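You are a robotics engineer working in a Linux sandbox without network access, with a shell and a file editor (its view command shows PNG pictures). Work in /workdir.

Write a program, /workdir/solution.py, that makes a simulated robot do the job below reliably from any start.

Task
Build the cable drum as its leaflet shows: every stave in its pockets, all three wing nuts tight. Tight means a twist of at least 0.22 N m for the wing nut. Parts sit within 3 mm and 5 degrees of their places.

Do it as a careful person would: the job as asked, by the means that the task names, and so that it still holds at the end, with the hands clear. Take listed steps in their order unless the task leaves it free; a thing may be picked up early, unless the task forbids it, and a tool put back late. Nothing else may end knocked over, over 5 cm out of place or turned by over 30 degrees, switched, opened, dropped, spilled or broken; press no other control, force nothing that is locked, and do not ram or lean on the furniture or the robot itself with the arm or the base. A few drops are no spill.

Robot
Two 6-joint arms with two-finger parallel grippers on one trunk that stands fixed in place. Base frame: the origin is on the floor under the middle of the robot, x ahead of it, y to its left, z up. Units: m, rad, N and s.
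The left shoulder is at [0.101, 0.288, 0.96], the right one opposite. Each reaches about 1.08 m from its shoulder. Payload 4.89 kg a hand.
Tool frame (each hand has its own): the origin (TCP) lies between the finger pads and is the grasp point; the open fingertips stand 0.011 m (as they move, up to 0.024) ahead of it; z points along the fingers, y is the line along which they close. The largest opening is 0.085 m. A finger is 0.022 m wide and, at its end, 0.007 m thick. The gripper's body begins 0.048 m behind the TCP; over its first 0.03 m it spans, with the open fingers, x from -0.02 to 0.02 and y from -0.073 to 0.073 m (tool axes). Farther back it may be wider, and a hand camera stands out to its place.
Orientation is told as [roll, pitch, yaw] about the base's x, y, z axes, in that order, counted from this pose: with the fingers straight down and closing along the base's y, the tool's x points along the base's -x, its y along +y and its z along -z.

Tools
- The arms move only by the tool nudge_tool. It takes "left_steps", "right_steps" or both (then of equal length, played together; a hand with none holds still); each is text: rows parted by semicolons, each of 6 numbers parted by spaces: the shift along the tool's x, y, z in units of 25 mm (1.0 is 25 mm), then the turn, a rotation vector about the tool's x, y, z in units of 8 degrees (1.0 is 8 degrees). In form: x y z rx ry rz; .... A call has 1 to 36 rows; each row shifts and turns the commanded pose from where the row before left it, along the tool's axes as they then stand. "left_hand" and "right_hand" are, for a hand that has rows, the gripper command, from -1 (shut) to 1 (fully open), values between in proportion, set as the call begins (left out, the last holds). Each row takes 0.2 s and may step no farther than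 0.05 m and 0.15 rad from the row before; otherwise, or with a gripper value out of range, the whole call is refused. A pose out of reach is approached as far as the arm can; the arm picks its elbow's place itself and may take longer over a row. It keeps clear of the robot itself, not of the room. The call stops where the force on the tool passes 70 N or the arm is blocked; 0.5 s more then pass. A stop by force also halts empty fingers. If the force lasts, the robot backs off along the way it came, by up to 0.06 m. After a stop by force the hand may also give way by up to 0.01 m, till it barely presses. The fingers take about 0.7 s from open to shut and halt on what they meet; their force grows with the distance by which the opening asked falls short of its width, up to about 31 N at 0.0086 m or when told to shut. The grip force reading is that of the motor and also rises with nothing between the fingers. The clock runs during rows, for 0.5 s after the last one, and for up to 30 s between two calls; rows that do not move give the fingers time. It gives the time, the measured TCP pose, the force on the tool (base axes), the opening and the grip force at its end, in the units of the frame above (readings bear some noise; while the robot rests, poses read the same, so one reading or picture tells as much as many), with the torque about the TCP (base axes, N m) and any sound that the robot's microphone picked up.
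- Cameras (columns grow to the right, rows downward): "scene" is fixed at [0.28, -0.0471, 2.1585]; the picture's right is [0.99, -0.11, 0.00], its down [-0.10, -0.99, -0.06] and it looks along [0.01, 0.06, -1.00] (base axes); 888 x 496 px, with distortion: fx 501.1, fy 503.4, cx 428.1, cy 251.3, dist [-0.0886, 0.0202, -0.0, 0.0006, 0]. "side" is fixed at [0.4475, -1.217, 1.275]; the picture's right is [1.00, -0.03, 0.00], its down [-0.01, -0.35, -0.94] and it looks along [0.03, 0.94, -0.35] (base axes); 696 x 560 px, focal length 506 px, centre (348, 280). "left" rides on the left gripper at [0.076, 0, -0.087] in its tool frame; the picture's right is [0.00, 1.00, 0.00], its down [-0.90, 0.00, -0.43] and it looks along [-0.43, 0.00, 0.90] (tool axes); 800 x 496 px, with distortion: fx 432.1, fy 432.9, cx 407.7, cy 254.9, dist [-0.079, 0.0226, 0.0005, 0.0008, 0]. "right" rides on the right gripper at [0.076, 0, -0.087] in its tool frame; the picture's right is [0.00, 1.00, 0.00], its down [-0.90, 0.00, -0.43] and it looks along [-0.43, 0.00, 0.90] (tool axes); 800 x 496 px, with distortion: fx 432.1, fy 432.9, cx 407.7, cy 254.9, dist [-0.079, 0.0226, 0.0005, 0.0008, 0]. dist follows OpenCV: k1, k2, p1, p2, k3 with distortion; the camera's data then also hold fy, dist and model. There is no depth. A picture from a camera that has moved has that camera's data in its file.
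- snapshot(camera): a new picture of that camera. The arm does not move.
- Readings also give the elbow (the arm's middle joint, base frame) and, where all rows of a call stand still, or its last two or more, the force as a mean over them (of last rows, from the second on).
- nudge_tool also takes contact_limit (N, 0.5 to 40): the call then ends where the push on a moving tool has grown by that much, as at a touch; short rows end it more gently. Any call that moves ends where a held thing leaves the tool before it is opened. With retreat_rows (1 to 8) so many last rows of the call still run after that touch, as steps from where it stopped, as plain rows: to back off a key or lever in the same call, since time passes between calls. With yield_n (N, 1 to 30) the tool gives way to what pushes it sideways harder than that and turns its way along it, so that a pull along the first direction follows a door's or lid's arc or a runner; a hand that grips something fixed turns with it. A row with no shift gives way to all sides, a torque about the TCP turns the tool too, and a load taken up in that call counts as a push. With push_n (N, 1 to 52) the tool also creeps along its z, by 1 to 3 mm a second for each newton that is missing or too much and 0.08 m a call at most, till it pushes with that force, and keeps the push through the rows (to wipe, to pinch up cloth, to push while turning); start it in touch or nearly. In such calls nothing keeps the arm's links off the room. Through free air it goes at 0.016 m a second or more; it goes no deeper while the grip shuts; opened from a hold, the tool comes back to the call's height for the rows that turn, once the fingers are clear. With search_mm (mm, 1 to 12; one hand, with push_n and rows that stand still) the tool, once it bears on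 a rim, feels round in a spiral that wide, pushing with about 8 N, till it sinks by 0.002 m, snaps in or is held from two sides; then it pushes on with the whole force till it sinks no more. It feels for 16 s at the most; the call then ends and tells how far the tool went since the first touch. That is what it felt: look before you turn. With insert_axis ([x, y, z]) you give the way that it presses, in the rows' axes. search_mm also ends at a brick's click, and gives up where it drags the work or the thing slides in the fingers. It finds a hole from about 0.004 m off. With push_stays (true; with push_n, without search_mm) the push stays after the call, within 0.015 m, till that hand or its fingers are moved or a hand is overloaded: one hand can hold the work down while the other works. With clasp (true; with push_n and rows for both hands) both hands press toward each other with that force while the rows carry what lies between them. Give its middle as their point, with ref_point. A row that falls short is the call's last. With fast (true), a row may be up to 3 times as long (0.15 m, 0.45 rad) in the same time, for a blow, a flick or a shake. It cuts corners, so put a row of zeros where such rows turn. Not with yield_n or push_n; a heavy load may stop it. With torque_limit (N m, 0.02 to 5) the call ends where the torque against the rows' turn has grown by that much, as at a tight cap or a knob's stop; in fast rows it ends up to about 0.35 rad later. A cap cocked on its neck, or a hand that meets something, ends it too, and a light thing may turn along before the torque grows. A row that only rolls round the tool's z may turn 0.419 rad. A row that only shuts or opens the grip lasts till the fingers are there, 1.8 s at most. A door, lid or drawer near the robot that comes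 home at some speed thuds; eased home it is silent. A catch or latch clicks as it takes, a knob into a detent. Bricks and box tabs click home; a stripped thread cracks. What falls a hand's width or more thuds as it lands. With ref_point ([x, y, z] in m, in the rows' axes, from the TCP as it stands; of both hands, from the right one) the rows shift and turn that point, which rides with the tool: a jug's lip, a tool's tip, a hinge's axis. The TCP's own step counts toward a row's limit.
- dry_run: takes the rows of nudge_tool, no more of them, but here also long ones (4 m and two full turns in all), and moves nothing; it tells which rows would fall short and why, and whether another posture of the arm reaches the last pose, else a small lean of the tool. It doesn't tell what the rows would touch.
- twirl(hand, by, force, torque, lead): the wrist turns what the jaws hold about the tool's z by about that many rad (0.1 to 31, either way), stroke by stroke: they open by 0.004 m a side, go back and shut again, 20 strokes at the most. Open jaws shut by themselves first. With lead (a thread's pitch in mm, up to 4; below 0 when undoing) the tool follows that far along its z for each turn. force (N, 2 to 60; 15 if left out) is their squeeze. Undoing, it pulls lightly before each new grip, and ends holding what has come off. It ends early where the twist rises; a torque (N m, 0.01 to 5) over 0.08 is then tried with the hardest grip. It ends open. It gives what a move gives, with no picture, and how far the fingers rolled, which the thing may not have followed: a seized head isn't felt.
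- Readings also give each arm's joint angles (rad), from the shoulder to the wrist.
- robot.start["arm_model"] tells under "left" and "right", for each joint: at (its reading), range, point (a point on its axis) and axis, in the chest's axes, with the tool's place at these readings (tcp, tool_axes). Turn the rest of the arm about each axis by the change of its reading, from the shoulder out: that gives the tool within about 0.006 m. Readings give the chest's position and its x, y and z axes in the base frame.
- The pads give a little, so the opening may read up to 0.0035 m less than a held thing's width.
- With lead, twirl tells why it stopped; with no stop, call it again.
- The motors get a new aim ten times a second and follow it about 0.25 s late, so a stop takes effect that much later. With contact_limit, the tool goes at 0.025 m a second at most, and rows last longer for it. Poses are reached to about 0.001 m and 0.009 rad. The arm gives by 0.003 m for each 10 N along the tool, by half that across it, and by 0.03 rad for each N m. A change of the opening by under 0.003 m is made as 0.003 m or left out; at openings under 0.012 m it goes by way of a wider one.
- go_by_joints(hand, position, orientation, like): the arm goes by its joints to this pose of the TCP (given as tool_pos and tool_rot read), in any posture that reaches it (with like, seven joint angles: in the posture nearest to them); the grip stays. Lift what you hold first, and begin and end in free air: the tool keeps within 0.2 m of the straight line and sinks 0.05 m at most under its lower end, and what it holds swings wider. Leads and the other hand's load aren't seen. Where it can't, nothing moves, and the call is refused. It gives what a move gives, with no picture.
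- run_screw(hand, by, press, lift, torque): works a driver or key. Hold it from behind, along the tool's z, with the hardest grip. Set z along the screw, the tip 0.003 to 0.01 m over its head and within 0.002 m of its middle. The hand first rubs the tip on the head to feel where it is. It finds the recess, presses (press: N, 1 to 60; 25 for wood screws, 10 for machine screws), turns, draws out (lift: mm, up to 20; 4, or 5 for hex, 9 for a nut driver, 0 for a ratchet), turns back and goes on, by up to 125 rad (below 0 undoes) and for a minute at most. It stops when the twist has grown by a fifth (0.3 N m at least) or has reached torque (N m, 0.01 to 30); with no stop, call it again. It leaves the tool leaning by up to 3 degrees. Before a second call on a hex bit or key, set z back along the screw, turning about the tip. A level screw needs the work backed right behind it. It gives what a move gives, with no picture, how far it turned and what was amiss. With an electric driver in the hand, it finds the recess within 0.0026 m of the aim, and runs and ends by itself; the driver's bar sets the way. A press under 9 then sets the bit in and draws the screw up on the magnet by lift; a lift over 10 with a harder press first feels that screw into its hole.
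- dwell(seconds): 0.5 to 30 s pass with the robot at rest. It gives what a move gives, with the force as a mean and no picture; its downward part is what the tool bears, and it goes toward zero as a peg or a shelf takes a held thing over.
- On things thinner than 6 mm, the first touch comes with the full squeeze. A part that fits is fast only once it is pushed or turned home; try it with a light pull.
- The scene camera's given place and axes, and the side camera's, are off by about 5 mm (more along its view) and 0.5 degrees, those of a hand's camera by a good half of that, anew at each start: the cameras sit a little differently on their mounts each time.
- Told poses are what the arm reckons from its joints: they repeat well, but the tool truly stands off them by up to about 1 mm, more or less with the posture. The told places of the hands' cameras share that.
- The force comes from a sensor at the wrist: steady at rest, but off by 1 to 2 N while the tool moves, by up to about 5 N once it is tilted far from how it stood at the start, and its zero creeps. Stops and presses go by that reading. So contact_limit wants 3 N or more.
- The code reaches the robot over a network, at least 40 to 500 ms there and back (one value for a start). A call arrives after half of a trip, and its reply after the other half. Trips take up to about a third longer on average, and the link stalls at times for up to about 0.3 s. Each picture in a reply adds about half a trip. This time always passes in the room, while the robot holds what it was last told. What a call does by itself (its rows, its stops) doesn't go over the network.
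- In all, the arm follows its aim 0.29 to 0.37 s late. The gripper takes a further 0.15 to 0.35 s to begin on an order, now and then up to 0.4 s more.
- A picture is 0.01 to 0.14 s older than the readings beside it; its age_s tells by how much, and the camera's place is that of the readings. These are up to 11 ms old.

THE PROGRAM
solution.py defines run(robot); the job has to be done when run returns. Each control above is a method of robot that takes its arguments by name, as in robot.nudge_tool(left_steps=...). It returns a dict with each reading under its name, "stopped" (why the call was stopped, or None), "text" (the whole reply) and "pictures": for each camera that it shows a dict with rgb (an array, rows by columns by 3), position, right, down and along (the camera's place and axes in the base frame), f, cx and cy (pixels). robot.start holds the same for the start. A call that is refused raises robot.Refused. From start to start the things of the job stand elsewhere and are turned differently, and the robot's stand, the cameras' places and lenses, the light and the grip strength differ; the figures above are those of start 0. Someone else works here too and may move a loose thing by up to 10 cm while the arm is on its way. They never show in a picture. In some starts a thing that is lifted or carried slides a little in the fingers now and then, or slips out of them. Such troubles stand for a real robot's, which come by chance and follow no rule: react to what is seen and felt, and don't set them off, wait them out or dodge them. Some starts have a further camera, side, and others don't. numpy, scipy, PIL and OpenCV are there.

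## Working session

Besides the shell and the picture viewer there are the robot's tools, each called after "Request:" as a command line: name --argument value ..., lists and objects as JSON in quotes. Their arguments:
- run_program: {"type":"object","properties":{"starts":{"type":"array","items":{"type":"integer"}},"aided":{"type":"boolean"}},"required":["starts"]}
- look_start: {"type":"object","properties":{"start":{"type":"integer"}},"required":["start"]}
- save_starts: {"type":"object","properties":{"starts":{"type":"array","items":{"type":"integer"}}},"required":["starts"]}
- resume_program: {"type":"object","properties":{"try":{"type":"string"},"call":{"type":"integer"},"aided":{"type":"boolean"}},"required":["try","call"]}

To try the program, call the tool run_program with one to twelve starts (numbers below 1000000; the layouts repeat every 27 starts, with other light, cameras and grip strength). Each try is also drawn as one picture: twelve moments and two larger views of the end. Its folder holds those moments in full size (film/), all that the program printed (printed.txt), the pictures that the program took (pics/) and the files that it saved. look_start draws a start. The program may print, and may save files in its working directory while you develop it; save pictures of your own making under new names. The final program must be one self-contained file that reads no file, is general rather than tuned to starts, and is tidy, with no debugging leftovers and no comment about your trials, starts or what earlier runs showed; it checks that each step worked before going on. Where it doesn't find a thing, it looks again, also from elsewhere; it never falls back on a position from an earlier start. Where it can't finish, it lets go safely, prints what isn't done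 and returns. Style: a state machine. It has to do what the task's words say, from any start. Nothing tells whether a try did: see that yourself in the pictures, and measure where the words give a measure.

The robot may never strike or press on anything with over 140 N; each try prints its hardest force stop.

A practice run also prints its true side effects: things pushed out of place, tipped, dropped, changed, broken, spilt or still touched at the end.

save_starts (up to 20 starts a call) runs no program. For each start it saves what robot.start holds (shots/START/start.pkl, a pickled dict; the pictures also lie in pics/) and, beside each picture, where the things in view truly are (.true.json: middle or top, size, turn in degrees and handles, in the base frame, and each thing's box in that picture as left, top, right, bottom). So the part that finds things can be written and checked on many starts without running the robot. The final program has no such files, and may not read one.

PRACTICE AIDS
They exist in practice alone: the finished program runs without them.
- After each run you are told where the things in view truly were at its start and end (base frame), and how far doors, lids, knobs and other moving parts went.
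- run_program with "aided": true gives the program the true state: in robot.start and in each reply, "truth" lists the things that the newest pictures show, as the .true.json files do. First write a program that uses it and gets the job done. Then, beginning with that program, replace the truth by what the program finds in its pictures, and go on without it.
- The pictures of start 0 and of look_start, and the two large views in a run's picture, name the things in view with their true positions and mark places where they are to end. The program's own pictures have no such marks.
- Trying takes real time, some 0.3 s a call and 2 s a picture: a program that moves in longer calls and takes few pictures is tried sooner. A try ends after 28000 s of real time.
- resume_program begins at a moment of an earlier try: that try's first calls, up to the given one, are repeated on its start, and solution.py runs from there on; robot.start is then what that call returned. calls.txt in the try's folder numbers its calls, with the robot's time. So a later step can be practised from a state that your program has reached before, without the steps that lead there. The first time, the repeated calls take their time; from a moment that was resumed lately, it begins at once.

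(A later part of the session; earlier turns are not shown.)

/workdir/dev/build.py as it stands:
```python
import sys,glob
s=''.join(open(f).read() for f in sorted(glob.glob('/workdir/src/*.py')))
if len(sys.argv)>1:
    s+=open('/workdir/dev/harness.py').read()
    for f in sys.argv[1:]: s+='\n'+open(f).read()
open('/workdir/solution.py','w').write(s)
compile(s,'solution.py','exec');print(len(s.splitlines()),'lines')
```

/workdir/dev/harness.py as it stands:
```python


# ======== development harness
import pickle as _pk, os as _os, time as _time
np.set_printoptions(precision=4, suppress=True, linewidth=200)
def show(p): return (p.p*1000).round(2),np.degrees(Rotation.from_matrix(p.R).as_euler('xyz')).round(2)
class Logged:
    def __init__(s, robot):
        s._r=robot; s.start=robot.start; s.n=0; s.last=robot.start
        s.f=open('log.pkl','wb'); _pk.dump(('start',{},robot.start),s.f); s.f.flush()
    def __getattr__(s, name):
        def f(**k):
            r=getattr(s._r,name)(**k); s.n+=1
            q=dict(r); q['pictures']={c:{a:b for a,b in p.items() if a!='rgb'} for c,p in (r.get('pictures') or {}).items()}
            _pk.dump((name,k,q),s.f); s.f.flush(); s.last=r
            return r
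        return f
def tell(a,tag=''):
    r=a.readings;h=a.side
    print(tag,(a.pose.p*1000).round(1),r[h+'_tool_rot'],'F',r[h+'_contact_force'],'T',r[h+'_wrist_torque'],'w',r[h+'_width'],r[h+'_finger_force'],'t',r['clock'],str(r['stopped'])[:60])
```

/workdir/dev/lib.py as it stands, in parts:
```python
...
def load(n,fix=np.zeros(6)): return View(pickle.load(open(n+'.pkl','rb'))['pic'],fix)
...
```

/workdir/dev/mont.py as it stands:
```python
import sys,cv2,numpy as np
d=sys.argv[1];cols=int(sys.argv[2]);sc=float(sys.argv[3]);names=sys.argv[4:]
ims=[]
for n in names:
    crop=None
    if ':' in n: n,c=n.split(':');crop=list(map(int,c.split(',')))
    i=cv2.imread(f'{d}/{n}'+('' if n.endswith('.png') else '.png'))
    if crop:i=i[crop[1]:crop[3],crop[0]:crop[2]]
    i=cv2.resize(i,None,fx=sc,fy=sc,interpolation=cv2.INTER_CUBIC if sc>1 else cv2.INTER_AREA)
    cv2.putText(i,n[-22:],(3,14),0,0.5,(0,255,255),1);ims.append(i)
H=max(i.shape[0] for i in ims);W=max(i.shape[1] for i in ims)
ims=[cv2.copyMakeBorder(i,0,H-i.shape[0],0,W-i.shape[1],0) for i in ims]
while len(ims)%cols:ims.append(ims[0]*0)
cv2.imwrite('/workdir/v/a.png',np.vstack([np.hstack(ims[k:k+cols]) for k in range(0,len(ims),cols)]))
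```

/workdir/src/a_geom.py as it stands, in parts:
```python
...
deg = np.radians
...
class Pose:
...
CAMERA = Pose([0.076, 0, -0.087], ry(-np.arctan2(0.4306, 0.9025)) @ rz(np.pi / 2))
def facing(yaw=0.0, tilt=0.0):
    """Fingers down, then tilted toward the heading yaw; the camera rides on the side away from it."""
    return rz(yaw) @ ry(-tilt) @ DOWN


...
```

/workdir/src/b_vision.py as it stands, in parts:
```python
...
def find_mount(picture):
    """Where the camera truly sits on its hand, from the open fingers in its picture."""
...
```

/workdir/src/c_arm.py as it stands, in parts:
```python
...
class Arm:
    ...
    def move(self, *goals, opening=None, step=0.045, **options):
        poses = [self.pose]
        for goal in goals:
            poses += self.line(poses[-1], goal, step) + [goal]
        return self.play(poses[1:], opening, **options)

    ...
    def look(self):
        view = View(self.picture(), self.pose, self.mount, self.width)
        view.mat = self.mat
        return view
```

```bash
cd /workdir; cut -c1-190 runs/008_start0/printed.txt
```

```text
d 0.001 base [ 0.0002  0.0007 -0.0028] [712.3  31.4 903.7] [0.0, -0.002, 1.405] F [1.2, 0.9, 0.1] T [-0.1, 0.13, 0.0] w 0.038 31.2 t 290.9 stopped in row 4 (left hand): the force on the tool
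d 0.0017 base [ 0.0009 -0.0003 -0.0004] [713.2  30.3 906.1] [0.007, -0.002, 1.396] F [-0.7, 0.7, 1.0] T [0.01, 0.08, 0.01] w 0.038 30.5 t 294.2 stopped in row 3 (left hand): the force on the
d 0.0024 base [0.0021 0.0005 0.0001] [714.1  31.2 906.6] [-0.002, -0.001, 1.396] F [0.8, 0.2, 0.3] T [-0.05, 0.1, 0.0] w 0.038 30.9 t 297.5 stopped in row 3 (left hand): the force on the too
d 0.0032 base [ 0.0034 -0.0001  0.0002] [715.5  30.9 906.7] [-0.002, 0.007, 1.395] F [-0.3, 0.5, 0.1] T [-0.12, -0.03, 0.0] w 0.038 31.3 t 300.7 stopped in row 3 (left hand): the force on th
d 0 base [-0.0001  0.0006 -0.003 ] [712.   31.3 903.5] [0.001, -0.002, 1.396] F [1.0, -0.2, 0.4] T [0.02, 0.16, 0.02] w 0.038 31.2 t 304.1 stopped in row 4 (left hand): the force on the tool
roll -1.7567131716361941
fwd0 [711.8  30.5 903.1] [0.003, -0.002, -1.751] F [-0.1, -2.5, -0.4] T [-0.05, 0.04, 0.04] w 0.038 30.7 t 307.4 None
   grip [712.   31.1 902.3] [0.002, -0.007, 1.393] F [0.8, -0.2, 0.2] T [0.02, 0.07, 0.02] w 0.038 31.2 t 313.3 None
fwd1 [711.7  30.5 901.6] [0.003, -0.002, -1.747] F [0.3, -2.7, -0.6] T [-0.07, 0.01, 0.04] w 0.038 31.3 t 315.6 None
   grip [711.9  31.1 901.7] [-0.004, -0.004, 1.398] F [0.5, -0.1, -0.6] T [0.04, 0.1, -0.01] w 0.038 30.9 t 321.6 None
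fwd2 [711.8  30.9 901. ] [0.0, -0.002, -1.749] F [1.3, -2.5, -0.5] T [-0.08, 0.11, 0.03] w 0.038 31.0 t 324.3 None
   grip [711.7  30.7 901.4] [-0.002, 0.002, 1.396] F [0.5, 0.6, -0.1] T [-0.05, 0.04, 0.01] w 0.038 30.8 t 330.3 None
fwd3 [712.1  31.5 900.6] [-0.001, 0.0, -1.747] F [0.0, 0.8, -0.4] T [0.0, -0.03, 0.03] w 0.038 30.5 t 332.6 None
   grip [711.9  31.  900.9] [0.0, 0.0, 1.395] F [0.3, 0.8, 2.0] T [-0.07, 0.07, -0.01] w 0.038 30.3 t 339.5 None
fwd4 [711.9  30.7 900.3] [0.0, 0.0, -1.747] F [0.4, 0.0, -0.6] T [0.0, 0.09, 0.03] w 0.038 30.3 t 342.1 None
   grip [711.9  31.  900.4] [-0.002, 0.0, 1.391] F [0.5, 0.7, -0.3] T [-0.1, 0.04, -0.03] w 0.038 30.4 t 348.6 None
fwd5 [712.   30.9 899.7] [-0.004, -0.002, -1.744] F [0.6, 0.8, -0.5] T [-0.12, 0.1, 0.02] w 0.038 30.5 t 351.7 None
   grip [712.  32. 900.] [0.0, 0.004, 1.395] F [0.6, 0.0, -0.7] T [0.0, 0.08, -0.03] w 0.038 30.7 t 358.1 None
fwd6 [711.8  30.4 899.4] [0.002, -0.002, -1.749] F [-0.3, -1.9, -0.7] T [-0.1, -0.14, 0.05] w 0.038 30.6 t 361.6 None
   grip [712.1  31.4 898.8] [0.003, 0.0, 1.395] F [-1.7, 0.6, 0.2] T [-0.01, 0.14, -0.01] w 0.038 31.0 t 367.5 None
fwd7 [711.8  30.5 898.5] [0.003, -0.002, -1.75] F [0.7, -2.4, 0.3] T [-0.08, 0.12, 0.03] w 0.038 31.1 t 370.6 None
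   grip [711.9  31.2 897.9] [0.002, -0.002, 1.396] F [0.5, 0.4, -1.0] T [-0.04, 0.03, 0.02] w 0.038 30.7 t 377.2 None
fwd8 [711.9  30.9 897.4] [0.003, -0.002, -1.749] F [1.0, -2.7, -0.9] T [-0.03, 0.05, 0.04] w 0.038 30.7 t 379.5 None
   grip [712.1  31.4 898.1] [0.005, 0.0, 1.394] F [1.0, 0.6, -0.8] T [-0.07, 0.14, 0.0] w 0.038 30.7 t 386.1 None
fwd9 [711.8  30.6 897.5] [-0.002, 0.0, -1.749] F [0.6, -3.0, -0.5] T [-0.03, 0.16, 0.04] w 0.038 30.4 t 388.4 None
   grip [711.9  31.4 896.9] [0.002, -0.004, 1.391] F [0.6, 0.5, -0.6] T [-0.09, 0.08, -0.02] w 0.038 30.8 t 394.9 None
fwd10 [711.8  30.7 896.3] [0.004, 0.0, -1.749] F [0.6, -2.8, -0.9] T [-0.06, 0.05, 0.03] w 0.038 30.5 t 397.6 None
   grip [711.6  31.7 896.5] [-0.005, 0.005, 1.393] F [0.3, 0.6, 0.0] T [-0.06, 0.06, -0.03] w 0.038 31.2 t 403.4 None
step [711.7  31.7 896.4] [-0.006, 0.005, 1.276] F [1.2, 1.0, -0.9] T [-0.15, 0.1, 0.03] w 0.038 31.1 t 404.5 None
step [711.8  31.6 896.4] [-0.005, 0.005, 1.159] F [1.0, 0.4, -0.2] T [-0.06, 0.09, 0.04] w 0.038 30.5 t 405.5 None
step [711.8  31.6 896.4] [-0.005, 0.004, 1.04] F [0.6, 0.1, -0.8] T [-0.07, 0.03, 0.02] w 0.038 30.4 t 406.6 None
step [711.9  31.5 896.3] [-0.004, 0.0, 0.917] F [0.3, 0.4, -0.2] T [-0.17, 0.02, 0.04] w 0.038 30.9 t 407.7 None
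step [711.9  31.5 896.3] [-0.003, 0.0, 0.796] F [0.5, 0.2, -0.9] T [-0.05, 0.07, 0.04] w 0.038 30.4 t 408.7 None
step [712.   31.4 896.3] [-0.002, 0.0, 0.677] F [0.8, 0.3, 0.0] T [-0.07, 0.12, 0.03] w 0.038 30.4 t 409.8 None
step [712.1  31.4 896.2] [-0.002, 0.002, 0.558] F [0.9, 0.7, -1.0] T [-0.09, 0.14, 0.04] w 0.038 31.1 t 410.8 None
step [712.   31.3 896.2] [-0.002, -0.004, 0.44] F [0.7, 0.1, -0.4] T [-0.06, 0.07, 0.03] w 0.038 31.2 t 411.9 None
step [712.   31.2 896.2] [-0.002, -0.005, 0.313] F [0.7, 0.4, -0.9] T [-0.09, 0.04, 0.03] w 0.038 30.4 t 413.0 None
step [712.   31.2 896.1] [-0.004, -0.007, 0.194] F [0.6, 0.4, -0.2] T [-0.11, 0.06, 0.04] w 0.038 30.7 t 414.0 None
step [712.   31.1 896.1] [-0.005, -0.007, 0.079] F [0.1, 0.4, -0.4] T [-0.07, 0.02, 0.04] w 0.038 31.0 t 415.1 None
step [712.   31.1 896.1] [-0.005, -0.009, -0.042] F [0.3, 0.2, -0.6] T [-0.1, 0.03, 0.03] w 0.038 30.8 t 416.1 None
step [712.1  31.1 896. ] [-0.007, -0.002, -0.162] F [0.2, 0.4, -0.7] T [-0.08, 0.08, 0.02] w 0.038 30.6 t 418.1 None
step [712.2  30.9 896. ] [-0.007, -0.001, -0.281] F [0.6, 0.1, -3.5] T [-0.05, 0.09, 0.03] w 0.038 30.4 t 419.1 None
step [712.1  30.8 896. ] [-0.005, -0.003, -0.401] F [0.1, 0.3, -3.9] T [-0.29, 0.13, 0.05] w 0.038 30.6 t 420.2 None
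step [712.1  30.8 896. ] [-0.005, -0.003, -0.445] F [-0.1, 0.3, -4.1] T [-0.04, 0.06, 0.05] w 0.038 30.4 t 421.2 None
step [712.1  30.8 896. ] [-0.005, -0.004, -0.48] F [-0.2, 0.9, -3.8] T [-0.1, 0.03, 0.05] w 0.038 30.9 t 422.3 None
step [712.1  30.8 896. ] [-0.005, -0.004, -0.526] F [-0.3, 0.5, -3.6] T [-0.08, 0.03, 0.03] w 0.038 30.0 t 423.4 None
step [712.1  30.7 895.9] [-0.005, -0.004, -0.642] F [-0.1, 0.2, -4.1] T [-0.04, 0.06, 0.02] w 0.038 31.1 t 424.4 None
step [712.1  30.6 895.9] [-0.003, -0.004, -0.763] F [0.0, 0.2, -4.1] T [-0.19, 0.12, 0.05] w 0.038 30.5 t 425.5 None
step [712.1  30.6 895.9] [-0.004, -0.003, -0.806] F [-0.5, 0.0, -3.8] T [0.01, 0.02, 0.05] w 0.038 30.6 t 426.5 None
step [712.1  30.6 895.9] [-0.004, -0.003, -0.845] F [0.1, 0.2, -4.1] T [-0.02, 0.09, 0.05] w 0.038 30.7 t 427.6 None
step [712.1  30.6 895.9] [-0.003, -0.003, -0.881] F [0.0, 0.1, -3.9] T [0.01, 0.09, 0.06] w 0.038 31.1 t 428.6 None
step [712.   30.5 895.9] [-0.002, -0.002, -0.923] F [0.2, 0.4, -3.4] T [-0.18, 0.19, 0.05] w 0.038 31.2 t 429.7 None
step [712.   30.6 895.9] [-0.002, -0.005, -0.962] F [0.4, 0.0, -4.2] T [-0.02, 0.08, 0.06] w 0.038 30.9 t 430.8 None
step [712.   30.6 895.9] [-0.002, -0.004, -1.004] F [-0.7, -0.1, -3.9] T [0.0, -0.03, 0.06] w 0.038 30.5 t 431.8 None
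step [711.9  30.5 895.9] [-0.002, -0.003, -1.047] F [-0.2, 0.3, -3.8] T [-0.06, 0.03, 0.07] w 0.038 30.6 t 432.9 None
step [711.9  30.5 895.9] [-0.002, -0.003, -1.082] F [0.0, 0.6, -4.2] T [-0.09, 0.08, 0.07] w 0.038 30.7 t 433.9 None
step [711.9  30.5 895.8] [0.0, -0.003, -1.124] F [-0.3, 0.1, -3.9] T [-0.06, 0.0, 0.07] w 0.038 31.1 t 435.0 None
step [711.9  30.5 895.8] [0.0, -0.005, -1.164] F [0.6, 0.0, -4.3] T [-0.1, 0.13, 0.09] w 0.038 30.5 t 436.1 None
step [711.9  30.5 895.8] [-0.002, -0.005, -1.206] F [0.4, 0.2, -3.4] T [-0.1, 0.17, 0.09] w 0.038 31.4 t 437.1 None
step [711.9  30.6 895.8] [-0.001, -0.007, -1.248] F [0.1, 0.0, -4.7] T [-0.09, 0.06, 0.08] w 0.038 30.6 t 438.2 None
step [711.8  30.5 895.8] [0.0, -0.005, -1.285] F [0.8, -2.2, -3.5] T [-0.2, 0.23, 0.09] w 0.038 30.5 t 439.3 None
step [711.8  30.6 895.8] [0.0, -0.007, -1.325] F [-0.2, -3.2, -3.6] T [-0.05, 0.0, 0.08] w 0.038 31.0 t 440.4 None
step [711.8  30.6 895.8] [0.002, -0.009, -1.366] F [0.6, -3.1, -3.9] T [-0.04, 0.09, 0.1] w 0.038 30.7 t 441.5 None
step [711.8  30.6 895.8] [0.002, -0.005, -1.407] F [-0.9, -3.5, -3.7] T [0.03, -0.09, 0.09] w 0.038 30.4 t 442.5 None
step [711.8  30.6 895.8] [0.002, -0.005, -1.447] F [-0.2, 0.5, -3.3] T [-0.11, 0.09, 0.09] w 0.038 30.5 t 443.6 None
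step [711.8  30.6 895.8] [0.0, -0.005, -1.482] F [0.3, 0.2, -4.2] T [-0.11, 0.13, 0.08] w 0.038 31.1 t 444.6 None
step [711.8  30.6 895.8] [0.0, -0.005, -1.523] F [0.6, 0.5, -3.9] T [-0.04, 0.13, 0.1] w 0.038 30.8 t 445.7 None
step [711.7  30.6 895.8] [0.0, -0.005, -1.562] F [0.0, 0.3, -4.1] T [-0.04, 0.03, 0.09] w 0.038 30.6 t 446.8 None
step [711.7  30.6 895.7] [0.0, -0.005, -1.604] F [-0.1, 0.3, -2.9] T [-0.03, 0.27, 0.12] w 0.038 30.7 t 447.9 None
step [711.7  30.7 895.7] [0.0, -0.007, -1.644] F [-0.7, -0.1, -3.7] T [0.01, 0.0, 0.11] w 0.038 30.7 t 449.0 None
step [711.7  30.5 895.7] [0.0, 0.0, -1.682] F [-0.5, 0.1, -4.0] T [-0.01, 0.03, 0.11] w 0.038 31.1 t 450.1 None
step [711.7  30.6 895.7] [0.002, 0.0, -1.723] F [-0.8, 0.1, -3.4] T [-0.03, 0.07, 0.15] w 0.038 30.8 t 451.1 None
step [711.8  30.8 895.8] [0.0, 0.0, -1.768] F [-0.2, 0.4, -3.5] T [-0.06, 0.05, 0.12] w 0.038 30.9 t 452.2 None
step [711.8  30.8 895.8] [0.0, -0.002, -1.803] F [0.4, 0.4, -4.3] T [-0.05, 0.08, 0.11] w 0.038 30.7 t 453.2 None
step [711.8  30.8 895.8] [0.0, -0.002, -1.846] F [-0.5, 0.8, -3.2] T [-0.1, 0.02, 0.12] w 0.038 31.2 t 454.3 None
step [711.8  30.8 895.8] [0.002, 0.0, -1.883] F [0.2, 0.1, -4.2] T [-0.06, 0.1, 0.17] w 0.038 30.8 t 455.4 None
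step [712.2  31.1 895.8] [0.002, -0.002, -1.925] F [-2.5, 2.1, -2.9] T [-0.03, 0.06, 0.09] w 0.038 30.6 t 456.4 None
step [712.2  31.1 895.8] [0.002, -0.002, -1.97] F [-0.8, 0.7, -3.5] T [-0.06, 0.01, 0.14] w 0.038 30.6 t 457.5 None
step [712.2  31.1 895.8] [0.001, -0.001, -2.004] F [-0.8, 0.6, -3.0] T [-0.05, 0.03, 0.13] w 0.038 31.0 t 458.5 None
step [712.2  31.1 895.8] [0.002, -0.002, -2.047] F [0.0, 0.7, -3.5] T [-0.09, 0.17, 0.16] w 0.038 30.9 t 459.6 None
step [712.2  31.1 895.7] [0.002, -0.002, -2.082] F [-0.6, 0.5, -3.5] T [-0.06, 0.01, 0.18] w 0.038 30.7 t 460.6 None
step [712.1  31.1 895.7] [0.001, 0.0, -2.126] F [1.1, -0.1, -3.8] T [-0.01, 0.27, 0.16] w 0.038 30.8 t 461.7 None
step [712.1  31.1 895.7] [0.004, 0.0, -2.163] F [0.5, 0.2, -4.3] T [-0.05, 0.07, 0.19] w 0.038 30.2 t 462.8 None
step [712.1  31.1 895.7] [0.003, 0.0, -2.204] F [0.0, 0.5, -4.3] T [-0.09, 0.06, 0.17] w 0.038 31.3 t 463.8 None
step [712.1  31.2 895.7] [0.003, 0.0, -2.248] F [-0.4, 0.8, -3.9] T [-0.14, 0.05, 0.19] w 0.038 30.7 t 464.9 None
step [712.1  31.2 895.7] [0.004, 0.0, -2.283] F [0.4, 0.6, -4.4] T [-0.11, 0.05, 0.18] w 0.038 31.1 t 466.0 None
step [712.1  31.2 895.7] [0.003, -0.002, -2.327] F [-0.5, 0.6, -3.4] T [-0.05, 0.01, 0.22] w 0.038 30.5 t 467.0 None
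step [712.1  31.3 895.7] [0.004, -0.002, -2.365] F [0.0, 1.0, -3.4] T [-0.17, 0.01, 0.22] w 0.038 31.3 t 468.1 None
 [711.8  31.1 896.7] [0.004, -0.003, -2.375] F [0.4, 0.0, -1.0] T [0.0, 0.05, 0.0] w 0.0476 0.0 t 470.3 None
```

```bash
cd /workdir; cp runs/007_start0/pics/231_left.png /tmp/b1.png; cp runs/007_start0/pics/233_left.png /tmp/b2.png; cp runs/006_start0/w2.png /tmp/b3.png; cp runs/006_start0/cov5.png /tmp/b4.png;cp runs/007_start0/pics/250_left.png /tmp/b5.png; python3 dev/mont.py /tmp 3 6 b1:365,220,455,305 b2:360,230,450,315 b3:280,175,370,260 b3:450,180,540,265 b5:355,215,445,300; python3 - <<'EOF'
import cv2,numpy as np
a=cv2.imread('/workdir/v/a.png');b=cv2.imread('/tmp/b4.png');b=cv2.resize(b[100:400,250:570],(540,510));a[510:,1080:]=b;cv2.imwrite('/workdir/v/a.png',a)
EOF
```

```text
(no output)
```

View /workdir/v/a.png

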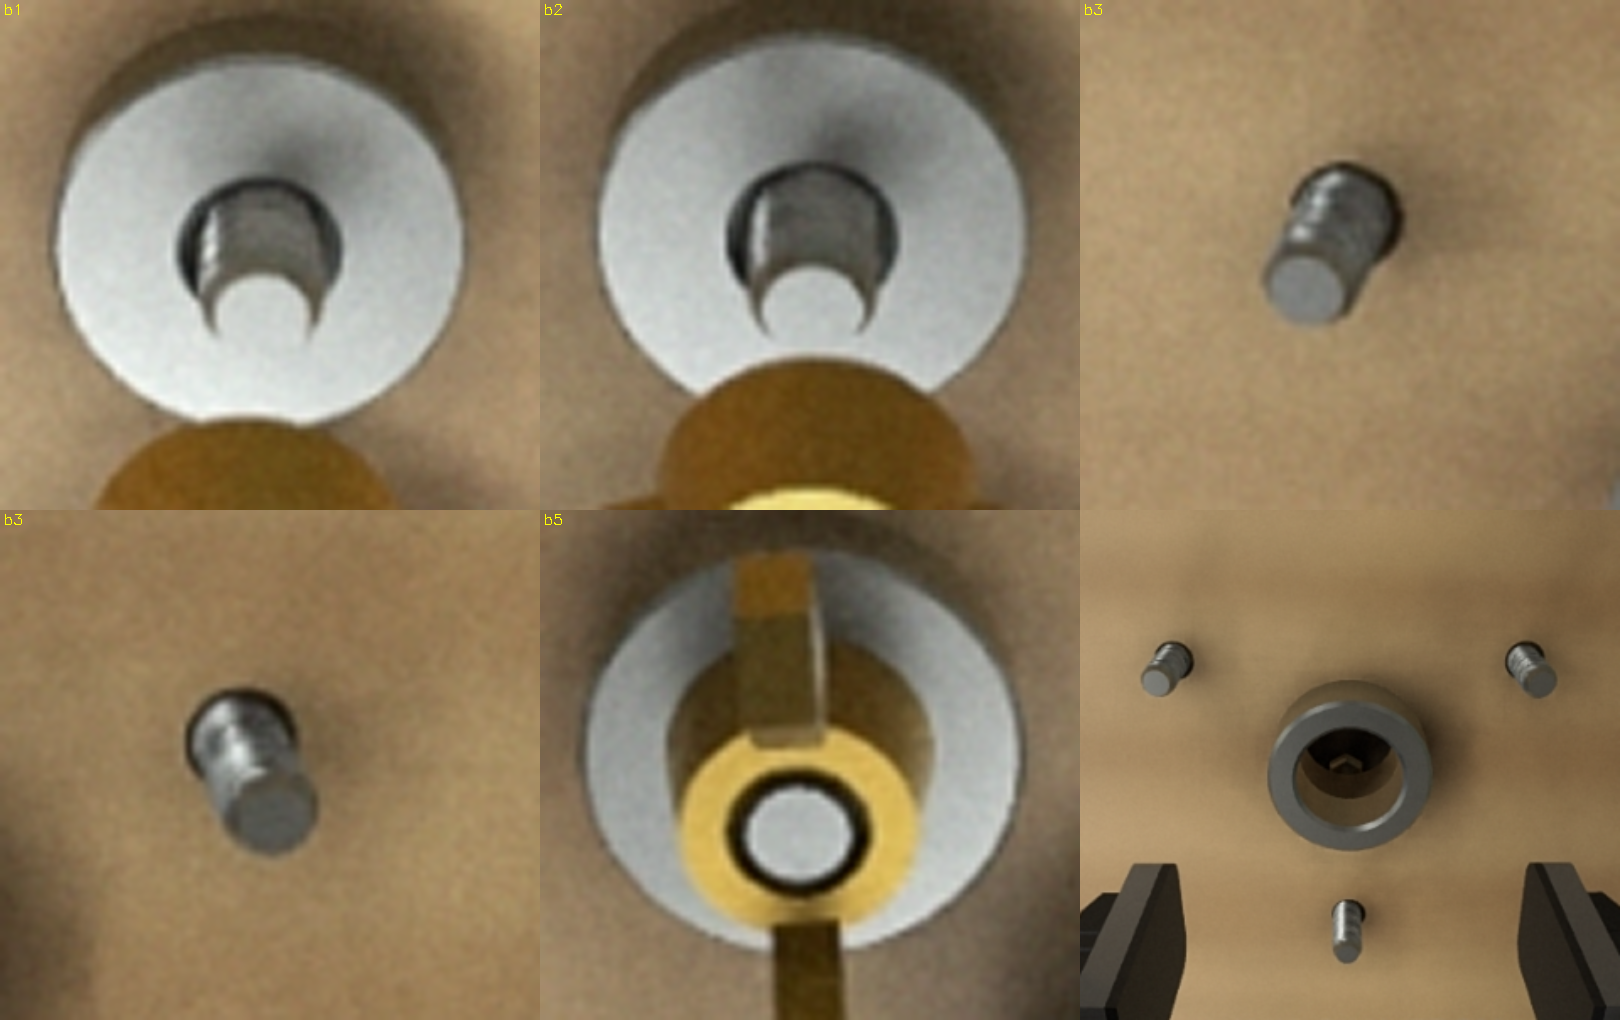

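```bash
cd /workdir; python3 - <<'EOF'
import json,glob,numpy as np
for s in range(27):
    T={}
    for f in glob.glob(f'shots/{s}/pics/*.true.json'):
        d=json.load(open(f));d=d if isinstance(d,list) else d.get('things',d)
        for t in d: T[t['name'],tuple(t.get('centre',t.get('middle',[0]))) ]=t
    L=[t for t in T.values() if 'leaflet' in t['name']]
    B=[t for t in T.values() if 'bolted' in t['name']]
    o=set(t['name'] for t in T.values())-{'bolted drum flange','bushed drum flange','drum stave','thick washer','wing nut','drum leaflet'}
    print(s,[(t['centre'],t['size'],t['yaw'],t['tilt'],t['foot_top_z']) for t in L][:1],B[0]['centre'][:2],o)
EOF
cat > dev/e9.py <<'EOF'
def run(robot):
    robot=Logged(robot);rd=dict(robot.start)
    L,R=Arm(robot,'left',rd),Arm(robot,'right',rd)
    for a in (L,R):
        a.mount=find_mount(robot.start['pictures'][a.side]) or CAMERA
    for a,vs in ((R,[(0.68,-0.14,1.08,0),(0.80,-0.2,1.08,8),(0.68,-0.40,1.08,0),(0.5,-0.45,1.08,0)]),(L,[(0.68,0.40,1.08,0),(0.86,0.36,1.08,8),(0.82,0.12,1.08,15),(0.68,0.12,1.08,0)])):
        for x,y,z,t in vs:
            g=Pose([x,y,z],facing(0,deg(t)));a.move(g)
            if x>0.6:a.look()
    print('ok')
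EOF
python3 dev/build.py dev/e9.py
```

```text
0 [] [0.794, -0.058] set()
1 [] [0.789, -0.087] set()
2 [] [0.792, -0.055] set()
3 [] [0.858, -0.061] set()
4 [] [0.845, -0.031] set()
5 [] [0.784, -0.068] set()
6 [] [0.882, -0.052] set()
7 [] [0.831, -0.072] set()
8 [] [0.846, -0.067] set()
9 [] [0.748, -0.08] set()
10 [] [0.786, -0.047] set()
11 [] [0.852, 0.019] set()
12 [] [0.817, 0.035] set()
13 [] [0.836, -0.073] set()
14 [] [0.831, -0.04] set()
15 [] [0.825, -0.065] set()
16 [] [0.882, -0.025] set()
17 [] [0.8, -0.023] set()
18 [] [0.869, -0.046] set()
19 [] [0.902, -0.066] set()
20 [] [0.879, -0.071] set()
21 [] [0.849, -0.075] set()
22 [] [0.883, -0.057] set()
23 [] [0.777, -0.063] set()
24 [] [0.865, -0.052] set()
25 [] [0.856, -0.054] set()
26 [] [0.871, -0.071] set()
506 lines
```

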